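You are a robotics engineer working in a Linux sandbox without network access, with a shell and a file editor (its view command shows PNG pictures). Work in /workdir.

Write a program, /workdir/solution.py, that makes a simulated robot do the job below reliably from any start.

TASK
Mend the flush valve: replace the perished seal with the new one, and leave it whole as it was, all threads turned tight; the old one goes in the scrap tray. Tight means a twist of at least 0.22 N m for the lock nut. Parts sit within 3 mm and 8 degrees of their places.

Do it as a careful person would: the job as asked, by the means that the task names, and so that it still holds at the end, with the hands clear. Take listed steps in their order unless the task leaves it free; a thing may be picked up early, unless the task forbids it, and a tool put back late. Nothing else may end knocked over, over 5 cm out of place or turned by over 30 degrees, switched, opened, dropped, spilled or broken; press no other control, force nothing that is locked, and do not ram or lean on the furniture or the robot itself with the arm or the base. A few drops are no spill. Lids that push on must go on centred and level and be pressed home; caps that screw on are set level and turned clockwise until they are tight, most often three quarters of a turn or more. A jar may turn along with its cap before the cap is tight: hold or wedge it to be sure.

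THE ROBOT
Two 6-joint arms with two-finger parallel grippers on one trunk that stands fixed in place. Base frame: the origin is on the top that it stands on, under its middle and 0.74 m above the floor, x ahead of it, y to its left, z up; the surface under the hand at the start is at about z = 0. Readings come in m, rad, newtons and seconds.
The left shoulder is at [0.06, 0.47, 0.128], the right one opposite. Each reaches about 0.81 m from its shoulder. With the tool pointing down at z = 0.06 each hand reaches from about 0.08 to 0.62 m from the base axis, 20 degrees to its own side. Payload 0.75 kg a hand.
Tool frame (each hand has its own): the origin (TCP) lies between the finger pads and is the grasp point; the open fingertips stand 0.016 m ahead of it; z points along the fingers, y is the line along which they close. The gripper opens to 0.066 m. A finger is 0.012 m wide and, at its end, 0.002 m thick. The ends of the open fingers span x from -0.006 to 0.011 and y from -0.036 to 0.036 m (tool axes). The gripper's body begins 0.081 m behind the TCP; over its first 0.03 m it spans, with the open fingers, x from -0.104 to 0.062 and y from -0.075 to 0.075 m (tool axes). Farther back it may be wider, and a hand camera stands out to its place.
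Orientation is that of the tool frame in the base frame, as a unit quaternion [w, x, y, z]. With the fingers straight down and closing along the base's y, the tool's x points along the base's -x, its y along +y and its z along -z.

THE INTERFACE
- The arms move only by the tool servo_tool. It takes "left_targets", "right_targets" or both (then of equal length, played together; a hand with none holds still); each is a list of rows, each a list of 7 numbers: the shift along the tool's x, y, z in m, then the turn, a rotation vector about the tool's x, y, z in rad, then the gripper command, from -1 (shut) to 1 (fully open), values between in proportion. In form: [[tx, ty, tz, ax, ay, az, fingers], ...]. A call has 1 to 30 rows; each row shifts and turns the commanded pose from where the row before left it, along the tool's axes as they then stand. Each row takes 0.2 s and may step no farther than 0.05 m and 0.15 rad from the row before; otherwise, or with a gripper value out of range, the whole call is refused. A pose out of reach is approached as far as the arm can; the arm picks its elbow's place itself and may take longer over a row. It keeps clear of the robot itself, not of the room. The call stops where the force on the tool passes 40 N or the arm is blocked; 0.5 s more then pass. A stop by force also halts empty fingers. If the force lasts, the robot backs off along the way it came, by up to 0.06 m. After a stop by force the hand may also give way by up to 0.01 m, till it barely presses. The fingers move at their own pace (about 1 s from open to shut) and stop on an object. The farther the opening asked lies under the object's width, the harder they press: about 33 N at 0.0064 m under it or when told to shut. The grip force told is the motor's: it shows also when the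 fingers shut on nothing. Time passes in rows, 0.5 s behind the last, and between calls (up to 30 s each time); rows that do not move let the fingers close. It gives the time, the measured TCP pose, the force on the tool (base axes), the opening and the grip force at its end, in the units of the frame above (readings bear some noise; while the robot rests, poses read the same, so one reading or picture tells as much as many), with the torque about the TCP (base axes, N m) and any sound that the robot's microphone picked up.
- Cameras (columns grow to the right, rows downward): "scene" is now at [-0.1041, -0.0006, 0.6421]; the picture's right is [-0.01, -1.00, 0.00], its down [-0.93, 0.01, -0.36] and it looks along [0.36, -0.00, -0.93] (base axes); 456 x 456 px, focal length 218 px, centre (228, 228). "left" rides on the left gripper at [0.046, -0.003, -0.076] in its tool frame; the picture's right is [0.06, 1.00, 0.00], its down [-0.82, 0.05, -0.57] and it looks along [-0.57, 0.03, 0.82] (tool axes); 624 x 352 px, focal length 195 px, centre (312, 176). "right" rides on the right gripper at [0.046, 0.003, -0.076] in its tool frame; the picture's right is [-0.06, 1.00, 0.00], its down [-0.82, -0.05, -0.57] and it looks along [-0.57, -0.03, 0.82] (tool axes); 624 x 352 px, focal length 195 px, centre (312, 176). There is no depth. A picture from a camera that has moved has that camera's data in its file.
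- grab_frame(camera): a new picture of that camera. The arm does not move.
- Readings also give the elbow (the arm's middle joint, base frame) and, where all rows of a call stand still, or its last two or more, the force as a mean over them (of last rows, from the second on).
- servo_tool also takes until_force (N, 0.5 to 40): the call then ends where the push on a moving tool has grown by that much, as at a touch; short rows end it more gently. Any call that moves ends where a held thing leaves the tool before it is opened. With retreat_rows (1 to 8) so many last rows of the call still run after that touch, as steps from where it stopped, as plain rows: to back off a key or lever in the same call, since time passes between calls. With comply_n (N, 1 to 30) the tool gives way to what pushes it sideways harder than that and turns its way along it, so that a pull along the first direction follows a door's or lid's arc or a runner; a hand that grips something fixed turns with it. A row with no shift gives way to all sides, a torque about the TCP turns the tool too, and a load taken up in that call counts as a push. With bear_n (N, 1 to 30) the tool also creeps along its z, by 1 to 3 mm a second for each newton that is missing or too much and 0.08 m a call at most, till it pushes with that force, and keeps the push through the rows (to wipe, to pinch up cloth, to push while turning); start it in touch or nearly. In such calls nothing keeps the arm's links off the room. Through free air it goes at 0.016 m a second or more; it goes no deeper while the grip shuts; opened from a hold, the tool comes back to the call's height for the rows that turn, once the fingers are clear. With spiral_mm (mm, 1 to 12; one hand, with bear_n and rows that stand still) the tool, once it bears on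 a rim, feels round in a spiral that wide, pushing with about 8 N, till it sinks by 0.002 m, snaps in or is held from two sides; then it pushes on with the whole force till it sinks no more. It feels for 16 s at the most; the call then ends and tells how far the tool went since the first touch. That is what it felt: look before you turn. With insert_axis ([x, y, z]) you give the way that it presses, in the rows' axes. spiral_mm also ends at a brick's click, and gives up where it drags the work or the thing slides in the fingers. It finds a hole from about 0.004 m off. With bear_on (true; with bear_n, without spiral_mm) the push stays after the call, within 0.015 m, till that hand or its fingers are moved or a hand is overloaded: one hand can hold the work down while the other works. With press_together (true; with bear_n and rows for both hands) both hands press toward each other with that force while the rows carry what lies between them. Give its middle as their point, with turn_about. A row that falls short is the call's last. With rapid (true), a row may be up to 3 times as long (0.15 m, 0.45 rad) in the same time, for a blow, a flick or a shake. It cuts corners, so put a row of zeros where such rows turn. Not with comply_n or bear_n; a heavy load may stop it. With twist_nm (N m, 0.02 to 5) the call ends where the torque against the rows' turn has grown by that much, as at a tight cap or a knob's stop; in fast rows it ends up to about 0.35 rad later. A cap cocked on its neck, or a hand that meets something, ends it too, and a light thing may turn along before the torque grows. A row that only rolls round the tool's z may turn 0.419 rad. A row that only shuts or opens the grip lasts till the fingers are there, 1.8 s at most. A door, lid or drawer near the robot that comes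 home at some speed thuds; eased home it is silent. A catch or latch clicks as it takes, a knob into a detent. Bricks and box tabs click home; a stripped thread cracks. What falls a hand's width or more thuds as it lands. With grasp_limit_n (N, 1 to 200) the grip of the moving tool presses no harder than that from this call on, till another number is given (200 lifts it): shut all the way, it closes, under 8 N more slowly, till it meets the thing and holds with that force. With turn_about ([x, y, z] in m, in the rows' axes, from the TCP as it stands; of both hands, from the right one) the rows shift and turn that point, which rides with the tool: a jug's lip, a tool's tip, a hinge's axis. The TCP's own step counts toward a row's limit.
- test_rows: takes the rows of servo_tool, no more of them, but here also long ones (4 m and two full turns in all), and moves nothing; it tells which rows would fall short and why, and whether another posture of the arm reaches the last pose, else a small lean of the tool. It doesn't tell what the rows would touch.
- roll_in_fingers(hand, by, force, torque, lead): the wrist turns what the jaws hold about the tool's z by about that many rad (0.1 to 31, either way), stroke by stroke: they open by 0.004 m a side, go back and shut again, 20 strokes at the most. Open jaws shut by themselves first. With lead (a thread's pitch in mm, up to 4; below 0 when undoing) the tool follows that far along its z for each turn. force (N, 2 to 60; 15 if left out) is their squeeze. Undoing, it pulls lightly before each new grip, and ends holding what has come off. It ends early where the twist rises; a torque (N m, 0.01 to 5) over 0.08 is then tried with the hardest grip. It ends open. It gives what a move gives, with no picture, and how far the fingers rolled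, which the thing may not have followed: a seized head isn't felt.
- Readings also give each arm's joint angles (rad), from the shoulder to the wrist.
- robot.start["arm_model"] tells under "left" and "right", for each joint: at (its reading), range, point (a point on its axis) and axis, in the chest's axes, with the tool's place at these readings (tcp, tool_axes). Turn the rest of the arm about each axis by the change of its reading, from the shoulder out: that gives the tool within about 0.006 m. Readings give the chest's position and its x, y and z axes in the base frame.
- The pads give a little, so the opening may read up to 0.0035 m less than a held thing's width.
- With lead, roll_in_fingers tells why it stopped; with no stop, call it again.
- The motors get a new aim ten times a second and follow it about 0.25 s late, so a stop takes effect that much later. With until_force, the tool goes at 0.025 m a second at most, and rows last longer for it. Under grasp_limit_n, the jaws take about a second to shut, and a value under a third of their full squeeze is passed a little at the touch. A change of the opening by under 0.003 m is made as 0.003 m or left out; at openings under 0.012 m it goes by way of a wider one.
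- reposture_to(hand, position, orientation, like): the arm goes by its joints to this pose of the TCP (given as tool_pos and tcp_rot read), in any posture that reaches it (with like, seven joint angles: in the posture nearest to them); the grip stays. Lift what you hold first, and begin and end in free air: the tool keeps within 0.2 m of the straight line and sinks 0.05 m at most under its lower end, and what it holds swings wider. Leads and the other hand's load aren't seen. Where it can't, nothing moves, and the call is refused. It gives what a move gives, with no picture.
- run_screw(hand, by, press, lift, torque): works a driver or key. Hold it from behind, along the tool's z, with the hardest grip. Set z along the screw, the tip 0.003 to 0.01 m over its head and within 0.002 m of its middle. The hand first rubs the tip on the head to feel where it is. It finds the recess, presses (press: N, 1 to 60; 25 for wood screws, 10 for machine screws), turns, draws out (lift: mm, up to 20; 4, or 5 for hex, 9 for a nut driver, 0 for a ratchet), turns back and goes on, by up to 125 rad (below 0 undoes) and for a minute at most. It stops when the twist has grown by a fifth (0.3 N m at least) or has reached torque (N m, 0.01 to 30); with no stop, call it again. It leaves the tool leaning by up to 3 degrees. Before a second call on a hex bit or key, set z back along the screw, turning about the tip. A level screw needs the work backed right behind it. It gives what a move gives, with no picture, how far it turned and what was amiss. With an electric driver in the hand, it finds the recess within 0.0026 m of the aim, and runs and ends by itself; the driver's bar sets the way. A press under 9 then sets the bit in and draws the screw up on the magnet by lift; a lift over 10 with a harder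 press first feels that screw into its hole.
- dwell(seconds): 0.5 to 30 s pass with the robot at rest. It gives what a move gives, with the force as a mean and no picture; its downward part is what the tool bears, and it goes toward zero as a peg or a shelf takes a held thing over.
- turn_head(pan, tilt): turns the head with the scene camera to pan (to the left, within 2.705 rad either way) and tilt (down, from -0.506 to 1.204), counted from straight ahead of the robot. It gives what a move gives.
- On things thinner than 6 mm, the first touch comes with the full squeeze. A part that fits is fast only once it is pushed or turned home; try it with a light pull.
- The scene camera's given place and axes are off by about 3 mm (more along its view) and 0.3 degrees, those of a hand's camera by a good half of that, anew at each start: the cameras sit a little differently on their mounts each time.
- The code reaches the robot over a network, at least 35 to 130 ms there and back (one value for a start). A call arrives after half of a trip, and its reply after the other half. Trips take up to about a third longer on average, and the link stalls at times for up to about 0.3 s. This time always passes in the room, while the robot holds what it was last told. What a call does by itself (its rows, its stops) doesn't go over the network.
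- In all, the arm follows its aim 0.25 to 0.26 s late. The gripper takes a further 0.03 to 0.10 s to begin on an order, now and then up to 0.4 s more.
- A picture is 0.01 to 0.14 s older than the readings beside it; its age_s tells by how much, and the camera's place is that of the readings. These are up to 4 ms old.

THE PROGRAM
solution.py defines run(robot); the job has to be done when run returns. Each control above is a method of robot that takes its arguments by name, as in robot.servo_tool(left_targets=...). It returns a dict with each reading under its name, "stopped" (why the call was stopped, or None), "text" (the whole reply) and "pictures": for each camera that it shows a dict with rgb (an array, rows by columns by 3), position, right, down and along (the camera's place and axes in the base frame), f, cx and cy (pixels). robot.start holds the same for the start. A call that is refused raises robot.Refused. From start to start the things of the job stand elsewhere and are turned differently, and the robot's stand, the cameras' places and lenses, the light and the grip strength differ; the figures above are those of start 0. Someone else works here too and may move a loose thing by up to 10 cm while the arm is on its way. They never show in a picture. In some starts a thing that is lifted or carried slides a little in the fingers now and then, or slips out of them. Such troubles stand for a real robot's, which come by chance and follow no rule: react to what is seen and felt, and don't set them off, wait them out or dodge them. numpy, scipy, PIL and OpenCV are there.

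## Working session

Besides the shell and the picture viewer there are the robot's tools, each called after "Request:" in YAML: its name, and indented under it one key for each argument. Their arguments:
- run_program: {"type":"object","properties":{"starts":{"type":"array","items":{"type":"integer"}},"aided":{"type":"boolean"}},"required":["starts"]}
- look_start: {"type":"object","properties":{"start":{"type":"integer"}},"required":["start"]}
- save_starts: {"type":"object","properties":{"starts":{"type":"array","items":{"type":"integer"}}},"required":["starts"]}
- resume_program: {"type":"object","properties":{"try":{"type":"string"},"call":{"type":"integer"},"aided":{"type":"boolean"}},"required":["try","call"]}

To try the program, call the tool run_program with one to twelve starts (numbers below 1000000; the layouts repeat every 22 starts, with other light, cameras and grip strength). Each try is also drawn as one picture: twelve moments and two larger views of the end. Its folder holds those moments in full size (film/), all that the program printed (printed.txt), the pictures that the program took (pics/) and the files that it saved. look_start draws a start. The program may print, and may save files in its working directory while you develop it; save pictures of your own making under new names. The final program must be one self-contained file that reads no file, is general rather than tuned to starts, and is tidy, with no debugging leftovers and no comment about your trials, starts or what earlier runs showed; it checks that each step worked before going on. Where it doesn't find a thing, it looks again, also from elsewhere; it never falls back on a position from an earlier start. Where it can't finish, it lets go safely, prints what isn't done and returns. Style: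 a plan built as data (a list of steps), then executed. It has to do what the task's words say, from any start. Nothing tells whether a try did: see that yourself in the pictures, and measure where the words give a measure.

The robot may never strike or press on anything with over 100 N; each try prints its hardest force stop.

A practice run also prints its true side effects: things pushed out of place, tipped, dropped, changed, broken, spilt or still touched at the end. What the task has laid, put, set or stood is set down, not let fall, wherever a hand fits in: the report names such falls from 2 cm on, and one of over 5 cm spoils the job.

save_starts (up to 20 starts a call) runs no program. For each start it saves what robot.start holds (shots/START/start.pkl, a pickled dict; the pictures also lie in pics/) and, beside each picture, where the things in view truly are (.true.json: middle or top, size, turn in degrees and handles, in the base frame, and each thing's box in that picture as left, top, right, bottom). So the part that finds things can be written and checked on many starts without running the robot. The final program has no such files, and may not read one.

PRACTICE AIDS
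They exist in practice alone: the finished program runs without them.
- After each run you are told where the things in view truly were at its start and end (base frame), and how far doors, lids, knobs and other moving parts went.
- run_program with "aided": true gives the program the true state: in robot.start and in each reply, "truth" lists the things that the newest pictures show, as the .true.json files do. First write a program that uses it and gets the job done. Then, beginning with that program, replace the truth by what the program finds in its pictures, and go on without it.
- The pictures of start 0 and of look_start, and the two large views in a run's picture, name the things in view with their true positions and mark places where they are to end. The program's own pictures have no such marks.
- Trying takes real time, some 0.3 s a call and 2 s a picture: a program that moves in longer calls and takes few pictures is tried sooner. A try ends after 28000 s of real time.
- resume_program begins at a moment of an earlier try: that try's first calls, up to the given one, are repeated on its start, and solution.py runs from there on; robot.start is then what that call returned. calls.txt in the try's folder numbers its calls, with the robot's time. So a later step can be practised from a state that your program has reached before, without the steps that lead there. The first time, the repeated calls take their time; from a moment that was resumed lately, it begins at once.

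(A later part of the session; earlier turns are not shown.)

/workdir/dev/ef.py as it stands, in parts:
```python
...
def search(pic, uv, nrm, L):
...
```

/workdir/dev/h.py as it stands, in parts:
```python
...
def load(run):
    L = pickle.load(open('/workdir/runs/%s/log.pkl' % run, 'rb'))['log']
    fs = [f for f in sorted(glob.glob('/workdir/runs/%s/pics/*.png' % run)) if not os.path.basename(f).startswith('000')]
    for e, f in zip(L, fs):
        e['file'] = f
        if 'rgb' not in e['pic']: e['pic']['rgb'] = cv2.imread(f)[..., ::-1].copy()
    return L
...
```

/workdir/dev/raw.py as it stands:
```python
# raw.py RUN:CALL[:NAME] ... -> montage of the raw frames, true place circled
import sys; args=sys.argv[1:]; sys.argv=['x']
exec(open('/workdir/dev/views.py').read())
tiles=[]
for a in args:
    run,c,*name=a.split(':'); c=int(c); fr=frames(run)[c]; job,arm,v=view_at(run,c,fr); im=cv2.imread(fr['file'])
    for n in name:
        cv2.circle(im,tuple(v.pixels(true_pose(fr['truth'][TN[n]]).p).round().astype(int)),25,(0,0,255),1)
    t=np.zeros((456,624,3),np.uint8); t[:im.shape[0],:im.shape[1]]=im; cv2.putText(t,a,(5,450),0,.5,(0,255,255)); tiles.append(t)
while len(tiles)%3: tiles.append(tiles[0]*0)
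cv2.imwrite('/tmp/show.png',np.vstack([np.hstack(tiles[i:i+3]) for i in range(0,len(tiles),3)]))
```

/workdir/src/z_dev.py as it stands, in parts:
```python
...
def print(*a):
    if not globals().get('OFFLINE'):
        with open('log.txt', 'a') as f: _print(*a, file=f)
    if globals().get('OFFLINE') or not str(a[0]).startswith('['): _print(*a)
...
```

```bash
cd /workdir; awk '/STEP 10/,0' runs/014_start107/log.txt | grep -v "settle" | head -112 | cut -c1-175
```

```text
[285 -1s] STEP 10 put on the tube real 1193 offsets [-15.8  -5.7  10.9  76.1 -12.  -95.1]
[286 363s]   move [ 401.7 -376.1  134.1] miss [-2.5  2.4 -2.8] F [-0.9  1.3  0.8] 
[287 -1s]   sight tube True ov0.91 sh0.73 su1 n160 moved [-0.  -0.3  0.1] [ 401.7 -376.3    0.1] y-65 t0.2 T(399 -383 0 y29 t0)
[288 364s]   move [ 401.7 -376.3  114.1] miss [-0.2 -0.6  1.2] F [ 0.7 -0.9  2.3] 
[289 -1s]   sight tube True ov0.95 sh0.72 su2 n160 moved [-0.3 -0.2  0.1] [ 401.6 -376.4    0.1] y-65 t0.2 T(399 -383 0 y29 t0)
[290 365s]   move [ 401.6 -376.4   89.1] miss [ 0.9 -0.2 -0.3] F [1.3 1.  2.8] 
[291 -1s]   sight tube True ov0.93 sh0.69 su1 n162 moved [-0.4 -0.1  0.3] [ 401.4 -376.4    0.2] y-65 t0.2 T(399 -383 0 y29 t0)
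[293 368s]   take tube w 0.0251 gf 27.6 F [-1.6 -0.8 -0.6] T [ 1. -7.  8.]
[294 369s]   move [ 400.2 -376.5  118.6] miss [-0.7  0.2 -0.7] F [-1.2  0.4 -4.5] foot 29.5
[295 -1s]   load tube ov0.92 sh0.80 su2 n126 grip [-1.9 -0.7 89.1] [0.2 0.4] [ 400.3 -376.4   28.8] y-65 t0.4 T(399 -382 29 y29 t0)
[296 374s]   move [ 175.6 -128.2  298.3] miss [-0.3  0.1  0.1] F [-1.  -7.8 -6.2] foot 209.4
[297 -1s]   load tube ov0.51 sh0.34 su5 n81 grip [ -0.4  -0.2 101.6] [-0.8  0. ] [ 176.6 -129.   196.8] y-61 t0.8 T(177 -134 198 y35 t1)
[297 -1s]   sight stand True ov0.98 sh0.74 su2 n379 moved [-0.4 -0.8 -0.4] [ 135.2 -144.5   -0.9] y-0 t0.2 T(135 -150 0 y90 t0)
While trying to put on the tube: the tube has shifted in the fingers.
[297 -1s] RECOVER tube snapshot 101
[298 -1s]   load tube ov0.96 sh0.66 su0 n138 grip [ -0.3  -0.2 101.4] [-0.7  0. ] [ 177.  -128.5  197.4] y-61 t0.7 T(177 -134 198 y35 t1)
[299 376s]   move [ 175.6 -127.7  328.7] miss [-0.8  0.3 -0.9] F [-3.1 -7.1 -6.2] foot 226.4
[300 -1s]   load tube ov0.95 sh0.64 su0 n137 grip [ -0.3  -0.2 101.4] [-0.7  0. ] [ 176.2 -128.2  226.4] y-60 t0.7 T(177 -134 228 y35 t1)
[301 381s]   move [ 400.4 -376.3  123.4] miss [ 0.6 -0.4  0.3] F [0.6 0.9 2.9] foot 22.3
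[302 -1s]   load tube ov0.93 sh0.74 su0 n139 grip [ -0.3  -0.2 101.7] [-0.9  0. ] [ 403.  -374.7   22. ] y-66 t1.0 T(401 -382 21 y30 t1)
[303 382s]   move [ 400.2 -376.3  105.7] miss [ 0.3  1.9 -0.4] F [ 1.9 -0.8  1.9] foot 3.6
[304 383s]   move* [ 400.2 -376.3  100.2] miss [0.4 1.7 2.5] F [ 1.9  3.3 10.6] foot 1.0
[306 386s]   move [ 400.9 -377.5  134.7] miss [-0.4 -0.5  0.8] F [ 0.3  0.6 -3.8] 
[307 -1s]   sight tube True ov0.94 sh0.75 su2 n161 moved [-1.  -0.3  0. ] [ 401.8 -374.2    0. ] y-65 t0.2 T(400 -381 0 y30 t0)
[309 388s]   move [ 401.8 -374.2  134. ] miss [-0.6 -1.2  0.8] F [-4.8 -2.4 -1.5] 
[310 -1s]   sight tube True ov0.90 sh0.72 su2 n160 moved [ 0.1  0.2 -0. ] [ 401.9 -374.1    0. ] y-65 t0.2 T(400 -381 0 y30 t0)
[311 389s]   move [ 401.9 -374.1  114. ] miss [ 1.  -0.4  0.8] F [ 1.1 -0.9  2.8] 
[312 -1s]   sight tube True ov0.91 sh0.71 su4 n160 moved [ 0.3 -0.   0.4] [ 402.1 -374.1    0.1] y-65 t0.2 T(400 -381 0 y30 t0)
[313 390s]   move [ 402.1 -374.1   89.1] miss [ 0.4 -0.4 -0.4] F [ 1.2 -0.6  3.5] 
[314 -1s]   sight tube True ov0.94 sh0.70 su3 n162 moved [-0.3 -0.3  0.5] [ 401.9 -374.3    0.1] y-65 t0.2 T(400 -381 0 y30 t0)
[315 392s]   take tube w 0.0254 gf 26.8 F [ 1.2 -0.3  5.5] T [ -4.  12. -10.]
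[316 393s]   move [ 402.6 -373.2  117.4] miss [-0.6 -0.4  0.7] F [ 0.4  0.4 -4.8] foot 30.9
[317 -1s]   load tube ov0.91 sh0.79 su1 n129 grip [ 1.  -0.5 87.8] [-0.1  0.2] [ 401.  -374.6   30.3] y-65 t0.4 T(399 -381 31 y31 t0)
[318 398s]   move [ 177.6 -127.4  296.9] miss [ 0.8  0.7 -2.9] F [-1.3 -7.2 -5.5] foot 206.1
[319 -1s]   load tube ov0.38 sh0.20 su20 n131 grip [ 1.4 -0.2 94.5] [-0.1  0. ] [ 178.7 -127.8  199.4] y-60 t0.9 T(179 -133 200 y36 t1)
[319 -1s]   sight stand True ov0.95 sh0.74 su4 n346 moved [-0.9 -0.3 -0.4] [ 134.9 -144.6   -1. ] y0 t0.2 T(135 -150 0 y90 t0)
[320 400s]   move [ 135.5 -143.6  303.6] miss [1.3 0.9 1.4] F [3.4 7.  4.2] foot 210.4
[321 401s]   move [ 135.3 -143.4  286.6] miss [-0.7 -0.1 -0.1] F [2.  6.  3.3] foot 191.9
[322 -1s]   load tube ov0.95 sh0.69 su0 n136 grip [ 1.5 -0.2 94.3] [-0.1  0. ] [ 134.  -144.3  192.2] y-60 t0.3 T(134 -150 193 y36 t0)
[323 402s]   move* [ 135.1 -143.5  273.8] miss [0.9 0.2 0.8] F [0.1 6.7 3.7] foot 180.3
[324 405s]   move* [ 135.2 -143.7  238.6] miss [-0.4 -0.7  0.8] F [1.4 6.8 3.7] foot 145.0
[325 407s]   move* [ 135.  -144.1  203.4] miss [ 0.6  0.3 -1.8] F [0.6 0.4 2.6] foot 107.2
[326 410s]   move* [ 135.1 -143.8  165.5] miss [ 0.7 -0.3  2. ] F [0.4 1.9 2.8] foot 73.2
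[327 411s]   move* [ 134.9 -144.3  152.1] miss [1.8 0.6 2.1] F [ 1.   2.1 10.2] foot 59.9
[329 413s]   move [ 136.4 -144.9  170.4] miss [-0.2  0.3  0.8] F [ 0.3  0.1 -3.4] 
[330 -1s]   sight stand True ov0.96 sh0.67 su3 n571 moved [-0.1  0.4  0.9] [ 134.8 -144.4   -0.9] y-0 t0.1 T(135 -150 0 y90 t0)
[330 -1s]   gauge tube True ov0.92 sh0.61 su0 n144 z 59.9 -> 60.8 T(136 -150 61 y36 t0)
[330 -1s] STEP 11 put on the cage real 1359 offsets [-15.8  -5.   11.3  76.  -11.7 -95.1]
[331 418s]   move [ 411.  -276.   128.1] miss [ 0.1 -0.8 -0.2] F [-7.2 -2.7 -1.9] 
[332 -1s]   sight cage True ov0.93 sh0.81 su1 n187 moved [-0.1 -0.   0.4] [ 411.  -276.     0.1] y-52 t0.2 T(410 -282 0 y43 t0)
[333 418s]   move [ 411.  -276.   108.1] miss [-0.6  1.2 -1. ] F [ 0.8 -0.1  2.7] 
[334 -1s]   sight cage True ov0.92 sh0.78 su2 n183 moved [-0.   0.2 -0.3] [ 411.  -276.     0.1] y-52 t0.2 T(410 -282 0 y43 t0)
[335 420s]   move [ 411.  -276.    83.1] miss [-0.2 -0.3  0.2] F [1.4 0.2 3.1] 
[336 -1s]   sight cage True ov0.94 sh0.77 su1 n178 moved [-0.2 -0.2  0.2] [ 410.9 -276.1    0.1] y-52 t0.3 T(410 -282 0 y43 t0)
[337 422s]   take cage w 0.0456 gf 32.3 F [0.  0.  4.2] T [4. 1. 2.]
[338 424s] STOPPED stopped in row 4 (right hand): the held thing left the tool; the commanded pose is now the measured one
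While trying to put on the cage: the cage slipped out of the fingers.
[338 424s] RECOVER cage snapshot 102
[340 426s]   move [ 411.  -276.7  130. ] miss [-0.3 -0.2 -2.3] F [ 0.3 -0.1 -4.2] 
[342 431s]   move [ 134.4 -144.   232.1] miss [ 0.4  0.8 -3.1] F [-0.4 -6.2 -3.7] 
[343 -1s]   sight stand True ov0.95 sh0.66 su3 n601 moved [ 0.1 -0.5 -0.7] [ 134.8 -144.5   -1. ] y0 t0.1 T(135 -150 0 y90 t0)
[343 -1s]   gauge cage True ov0.72 sh0.41 su4049 n165 z 34.0 -> 34.0 T(399 -303 0 y38 t0)
[343 -1s] STEP 12 put on the float real 1397 offsets [-15.8  -4.8  11.   76.2 -11.4 -95.5]
[344 435s]   move [ 309.1 -364.3   66. ] miss [0.7 0.4 2.7] F [-5.  -2.3 -0.7] 
[345 -1s]   sight float True ov1.00 sh0.78 su1 n125 moved [0.7 0.4 0.2] [ 309.4 -364.1    0.1] y-134 t0.1 T(309 -369 0 y-38 t0)
[346 436s]   move [ 309.4 -364.1   46.1] miss [-0.4  0.1  1.3] F [ 2.2 -0.6  2.2] 
[347 -1s]   sight float True ov1.00 sh0.71 su1 n125 moved [-0.3  0.  -0. ] [ 309.3 -364.1    0.1] y-134 t0.1 T(309 -369 0 y-38 t0)
[348 437s]   move [ 309.3 -364.1   21.1] miss [ 1.5 -0.   1. ] F [0.4 0.1 2.7] 
[349 -1s]   sight float True ov1.00 sh0.70 su4 n118 moved [ 0.5 -0.3  0.1] [ 309.4 -364.2    0.1] y-134 t0.1 T(309 -369 0 y-38 t0)
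[352 440s]   take float w 0.0549 gf 29.6 F [1.  0.6 0.9] T [ 0. 11. -3.]
[353 442s]   move [ 310.3 -363.9   50.9] miss [-0.1  0.  -1.3] F [ 0.2  0.3 -4.7] foot 28.8
[354 -1s]   load float ov1.00 sh0.64 su0 n106 grip [ 1.2 -0.1 20.9] [-0.   0.1] [ 309.2 -364.5   28.7] y-134 t0.2 T(309 -370 29 y-39 t0)
[355 449s]   move [  91.9 -126.2  229.9] miss [ 0.5 -1.3 -5. ] F [-0.2 -7.4 -4. ] foot 204.0
[356 -1s]   load float ov1.00 sh0.72 su1 n105 grip [ 1.3 -0.3 21. ] [-0.5  0.4] [  94.1 -128.3  203.9] y-0 t2.0 T(95 -134 203 y95 t2)
[356 -1s]   sight stand True ov0.74 sh0.59 su4 n417 moved [-0.5  0.  -1.1] [ 134.6 -144.6   -1.1] y0 t0.1 T(135 -150 0 y90 t0)
[357 450s]   move [ 133.2 -144.   229.8] miss [0.6 0.7 0.7] F [0.6 6.1 2.3] foot 209.6
[358 452s]   move [ 133.5 -144.4  185.8] miss [-0.5 -1.1  0.2] F [0.5 0.5 2.7] foot 165.1
[359 -1s]   load float ov0.99 sh0.74 su0 n106 grip [ 1.3 -0.1 20.8] [-0.4 -0. ] [ 134.2 -145.7  165.2] y-0 t0.3 T(135 -152 164 y95 t1)
[361 454s]   move* [ 133.6 -144.4  173.2] miss [0.7 1.4 0.1] F [-0.3  1.2  2.9] foot 152.5
[362 456s]   move* [ 133.7 -144.4  137.2] miss [0.5 0.  0.6] F [0.7 0.8 3.2] foot 117.0
[363 457s]   move* [ 133.7 -144.4  131.7] miss [0.5 0.1 0.4] F [-1.1  0.9  2.1] foot 111.3
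[365 459s]   move [ 134.1 -144.7  151.6] miss [-0.7 -0.5  1. ] F [ 0.   0.  -3.3] 
[366 -1s]   sight stand True ov0.72 sh0.50 su5 n503 moved [-0.6  0.8  1. ] [ 134.3 -144.1   -1. ] y0 t0.1 T(135 -150 0 y90 t0)
[366 -1s]   gauge float False ov0.41 sh0.21 su49 n90 z 111.3 -> 111.3 T(136 -151 72 y94 t0)
While trying to put on the float: the float is not home.
[366 -1s] RECOVER float snapshot 103
[369 466s]   move [ 133.8 -143.7  232. ] miss [-0.3 -0.5  1.1] F [-0.5 -0.9 -3.3] 
[370 -1s]   sight stand True ov0.80 sh0.55 su7 n603 moved [ 0.4 -0.7 -0.8] [ 134.4 -144.2   -1.1] y0 t0.1 T(135 -150 0 y90 t0)
[370 -1s]   gauge float False ov0.53 sh0.37 su16 n104 z 111.3 -> 111.3 T(136 -151 72 y94 t0)
[370 -1s]   gauge float False ov0.46 sh0.27 su8 n104 z 114.0 -> 114.0 T(136 -151 72 y94 t0)
[371 470s]   move [ 299.9 -423.3  320. ] miss [1.3 0.6 0.5] F [-4.4 -0.7 -5.6] 
[373 -1s]   search float False  T(136 -151 72 y94 t0)
[375 -1s]   search float False  T(136 -151 72 y94 t0)
[377 -1s]   search float False  T(136 -151 72 y94 t0)
[379 479s]   move [ 300. -350.  260.] miss [-0.6  0.3  2.4] F [-1.4 -1.7 -1.2] 
[380 -1s]   search float False  T(136 -151 72 y94 t0)
[381 482s]   move [ 150. -270.  260.] miss [-0.6  0.  -1.9] F [2.6 3.4 2.3] 
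[382 -1s]   search float False  T(136 -151 72 y94 t0)
[383 484s]   move [ 260. -150.  260.] miss [ 0.4 -1.6 -1. ] F [-4.8 -7.8 -4.6] 
[384 -1s]   search float False  T(136 -151 72 y94 t0)
[385 488s]   move [ 299.9 -423.3  320. ] miss [-1.7  0.5  1. ] F [4.3 2.2 4.3] 
[386 491s]   move [280. 200. 260.] miss [ 1.9 -1.3 -1.3] F [-4.9  6.1 -4.9] 
[387 -1s]   search float False  T(136 -151 72 y94 t0)
[388 494s]   move [299.9 422.7 320. ] miss [-1.3 -2.8  2.2] F [ 5.5 -2.4  3.9] 
While trying to put on the float: the float was not found.
[388 494s] RECOVER float snapshot 104
[391 500s]   move [ 134.  -144.   231.9] miss [-0.2  2.9 -2.7] F [-1.2 -5.9 -4.1] 
[392 -1s]   sight stand True ov0.80 sh0.55 su1 n602 moved [ 0.5  0.1 -0.4] [ 134.6 -144.2   -1.1] y0 t0.1 T(135 -150 0 y90 t0)
[392 -1s]   gauge float False ov0.56 sh0.32 su0 n104 z 114.0 -> 114.0 T(136 -151 72 y94 t0)
[392 -1s]   gauge float False ov0.56 sh0.32 su0 n104 z 114.0 -> 114.0 T(136 -151 72 y94 t0)
[393 504s]   move [ 299.9 -423.3  320. ] miss [-2.4 -2.9  0.3] F [-5.3  0.4 -4.8] 
[395 -1s]   search float False  T(136 -151 72 y94 t0)
```

```bash
cd /workdir; export OMP_NUM_THREADS=1 OPENBLAS_NUM_THREADS=1; cat > dev/loads.py <<'E'
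import re,glob,sys,numpy as np
n=0
for f in sorted(glob.glob('/workdir/runs/%s*/log.txt'%sys.argv[1])):
    for l in open(f):
        m=re.search(r'load (.*?) ov.*\] \[([^\]]*)\] y\S+ t([\d.]+) T\(\S+ \S+ (\S+) \S+ t(\d+)',l)
        if m:
            n+=1; z=float(m[2].split()[2]); t,T=float(m[3]),float(m[5]); r={'old seal':29,'new seal':29,'tube':27,'cage':36,'float':28,'head':23,'nut':16}[m[1]]
            if abs(t-T)>2.5 or abs(z-r*np.sin(np.radians(T))-float(m[4]))>3.5: print(f.split('/')[-2],l[:170].strip())
print(n)
E
python3 dev/loads.py 014; python3 - <<'E'
import pickle
d=pickle.load(open('/workdir/runs/014_start117/rec.pkl','rb'))
print([t for t in d['log'][133][2]['truth'] if 'float' in t['name']])
E
python3 dev/raw.py 014_start117:118 014_start117:128 014_start117:131 014_start117:134 014_start117:137 014_start107:343
```

```text
014_start103 [118 -1s]   load float ov0.92 sh0.70 su7 n84 grip [ 0.3 -0.4 20.8] [2.4 0.9] [  34.6 -153.2  131.8] y-2 t2.6 T(35 -152 133 y90 t0)
014_start103 [190 -1s]   load old seal ov0.97 sh0.72 su5 n89 grip [ 0.6 -0.1 10.2] [36.6 -0.1] [  34.3 -151.8  190.1] y-1 t2.7 T(34 -151 191 y90 t0)
014_start103 [192 -1s]   load old seal ov1.00 sh0.79 su6 n89 grip [ 0.6 -0.1 10.2] [36.6 -0.1] [  33.  -152.1  209.4] y-1 t3.0 T(33 -151 210 y90 t0)
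014_start103 [214 -1s]   load old seal ov1.00 sh1.00 su2 n92 grip [ 4.6  0.  18.2] [1.4 0.2] [151.6 216.7  77.1] y29 t1.5 T(154 223 72 y120 t1)
014_start105 [27 -1s]   load nut ov0.61 sh0.45 su3 n72 grip [ 3.9  0.1 18.8] [-7.5 -0. ] [ 134.7 -146.5  174.5] y35 t7.8 T(135 -150 173 y123 t0)
014_start105 [199 -1s]   load old seal ov0.67 sh0.36 su9 n92 grip [ 0.4 -0.  10.4] [35.   0.3] [ 136.1 -145.8  191.3] y1 t4.7 T(135 -150 192 y90 t0)
014_start105 [201 -1s]   load old seal ov1.00 sh0.71 su1 n88 grip [ 0.5 -0.  10.4] [36.   0.3] [ 134.9 -145.8  210.4] y1 t3.6 T(134 -151 210 y91 t0)
014_start106 [188 -1s]   load old seal ov0.98 sh0.61 su6 n89 grip [ 0.4  0.1 10.5] [36.6  0.2] [  38.7 -149.2  210.2] y1 t3.4 T(35 -150 210 y91 t0)
014_start107 [202 -1s]   load old seal ov0.98 sh0.77 su7 n89 grip [ 1.5 -0.2  9.6] [35.9  0.3] [ 134.3 -143.1  190.1] y0 t3.5 T(135 -150 191 y90 t0)
014_start107 [204 -1s]   load old seal ov1.00 sh0.82 su5 n89 grip [ 1.5 -0.2  9.6] [36.2  0.3] [ 134.2 -143.6  209.5] y0 t3.1 T(135 -150 210 y90 t0)
014_start108 [198 -1s]   load old seal ov0.74 sh0.55 su6 n72 grip [1.  0.1 9.8] [31.9  0.6] [140.1 -96.6  73.4] y0 t8.1 T(135 -99 75 y90 t0)
014_start108 [200 -1s]   load old seal ov0.97 sh0.71 su1 n66 grip [1.  0.1 9.8] [33.3  0.6] [138.7 -97.2 111.3] y1 t6.6 T(134 -100 113 y91 t0)
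014_start108 [228 -1s]   load old seal ov0.99 sh0.93 su2 n92 grip [ 5.7 -0.  17.9] [1.3 0.1] [210.4 275.9  26.2] y47 t0.1 T(208 272 24 y138 t3)
014_start109 [204 -1s]   load old seal ov1.00 sh0.81 su5 n89 grip [ 2.1 -0.3 10.2] [35.6  0.1] [ 137.4 -155.4  197.6] y-1 t3.1 T(132 -150 197 y91 t0)
014_start109 [206 -1s]   load old seal ov1.00 sh0.79 su6 n89 grip [ 2.1 -0.3 10.3] [35.6  0.1] [ 140.2 -155.5  209.4] y-1 t3.1 T(135 -150 209 y90 t0)
014_start110 [119 -1s]   load float ov0.85 sh0.70 su4 n84 grip [-0.5  0.1 21. ] [2.7 0.1] [  34.1 -149.8  132.3] y0 t2.6 T(35 -150 134 y90 t0)
014_start110 [186 -1s]   load old seal ov0.71 sh0.52 su9 n75 grip [1.5 0.3 9.8] [33.5 -0.2] [  34.1 -148.5   73.9] y1 t6.2 T(35 -149 75 y90 t0)
014_start110 [188 -1s]   load old seal ov0.93 sh0.75 su7 n67 grip [1.9 0.4 9.6] [36.4 -0.1] [  34.  -148.1  115.3] y1 t2.6 T(35 -149 116 y90 t0)
014_start110 [190 -1s]   load old seal ov0.94 sh0.79 su7 n77 grip [1.8 0.4 9.7] [36.4 -0.2] [  33.6 -149.1  154.3] y0 t2.6 T(34 -150 154 y90 t0)
014_start110 [192 -1s]   load old seal ov0.94 sh0.81 su4 n89 grip [ 1.5  0.4 10. ] [35.6 -0. ] [  33.1 -149.5  194. ] y1 t3.7 T(34 -151 194 y90 t0)
014_start110 [194 -1s]   load old seal ov0.98 sh0.86 su3 n89 grip [ 1.5  0.4 10. ] [35.4  0. ] [  31.7 -148.8  209.9] y1 t4.2 T(32 -150 210 y91 t0)
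014_start111 [118 -1s]   load float ov0.40 sh0.20 su10 n84 grip [-0.1 -0.3 18.3] [-4.9  1. ] [  32.1 -149.   131.8] y-1 t4.9 T(35 -151 132 y91 t0)
014_start111 [196 -1s]   load old seal ov0.91 sh0.36 su0 n89 grip [1.2 0.1 9.8] [38.  -0.2] [300.6  -2.4  19.2] y-33 t1.6 T(299 -2 14 y58 t2)
014_start111 [217 -1s]   load old seal ov1.00 sh0.75 su5 n92 grip [ 4.6  0.1 18. ] [1.4 0.2] [ 85.2 158.1  26.4] y-65 t0.2 T(88 160 22 y26 t3)
014_start113 [185 -1s]   load old seal ov1.00 sh0.95 su7 n89 grip [ 1.1  0.  10.6] [35.9  0.1] [  88.4 -152.3  210.2] y-1 t3.7 T(85 -150 209 y89 t1)
014_start113 [252 -1s]   load new seal ov1.00 sh1.00 su3 n90 grip [-1.1  0.  19.4] [37.7 -0.7] [ 166.8 -160.3  205.3] y8 t1.8 T(166 -158 204 y70 t5)
014_start117 [118 -1s]   load float ov0.51 sh0.31 su10 n97 grip [ 0.6 -0.3 19.4] [-4.3 -0.7] [  34.8 -150.8  135. ] y0 t4.4 T(35 -150 134 y90 t0)
014_start120 [128 -1s]   load float ov0.92 sh0.65 su6 n86 grip [-0.9 -0.2 21.8] [2.7 0.5] [ 137.1 -151.1  132.7] y-2 t2.7 T(136 -150 134 y90 t0)
014_start120 [200 -1s]   load old seal ov0.97 sh0.74 su7 n88 grip [-1.2 -0.  11.3] [36.   0.2] [ 137.9 -148.7  194.6] y-1 t3.7 T(136 -149 195 y90 t0)
014_start120 [202 -1s]   load old seal ov1.00 sh0.78 su6 n88 grip [-1.1 -0.  11.3] [36.2  0.2] [ 137.5 -150.1  209.7] y-0 t3.3 T(135 -150 209 y90 t0)
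014_start120 [247 -1s]   load new seal ov0.97 sh0.96 su5 n89 grip [2.6 0.1 9.6] [36.1 -0.2] [ 136.3 -149.2  171.6] y10 t0.1 T(134 -150 170 y86 t3)
014_start99 [117 -1s]   load float ov0.84 sh0.62 su5 n82 grip [-1.  -0.3 20.8] [2.7 0.6] [  34.6 -150.2  131.5] y0 t2.7 T(35 -151 133 y90 t0)
014_start99 [195 -1s]   load old seal ov1.00 sh0.71 su6 n88 grip [ 0.4  0.1 10.5] [36.4  0.3] [  33.8 -147.8  209.3] y0 t2.9 T(35 -150 209 y91 t0)
567
[{'name': 'half-flush float', 'centre': [0.125, -0.224, 0.019], 'size': [0.056, 0.056, 0.024], 'yaw': 112.0, 'tilt': 16, 'foot_top_z': [-0.002, 0.04]}]
```

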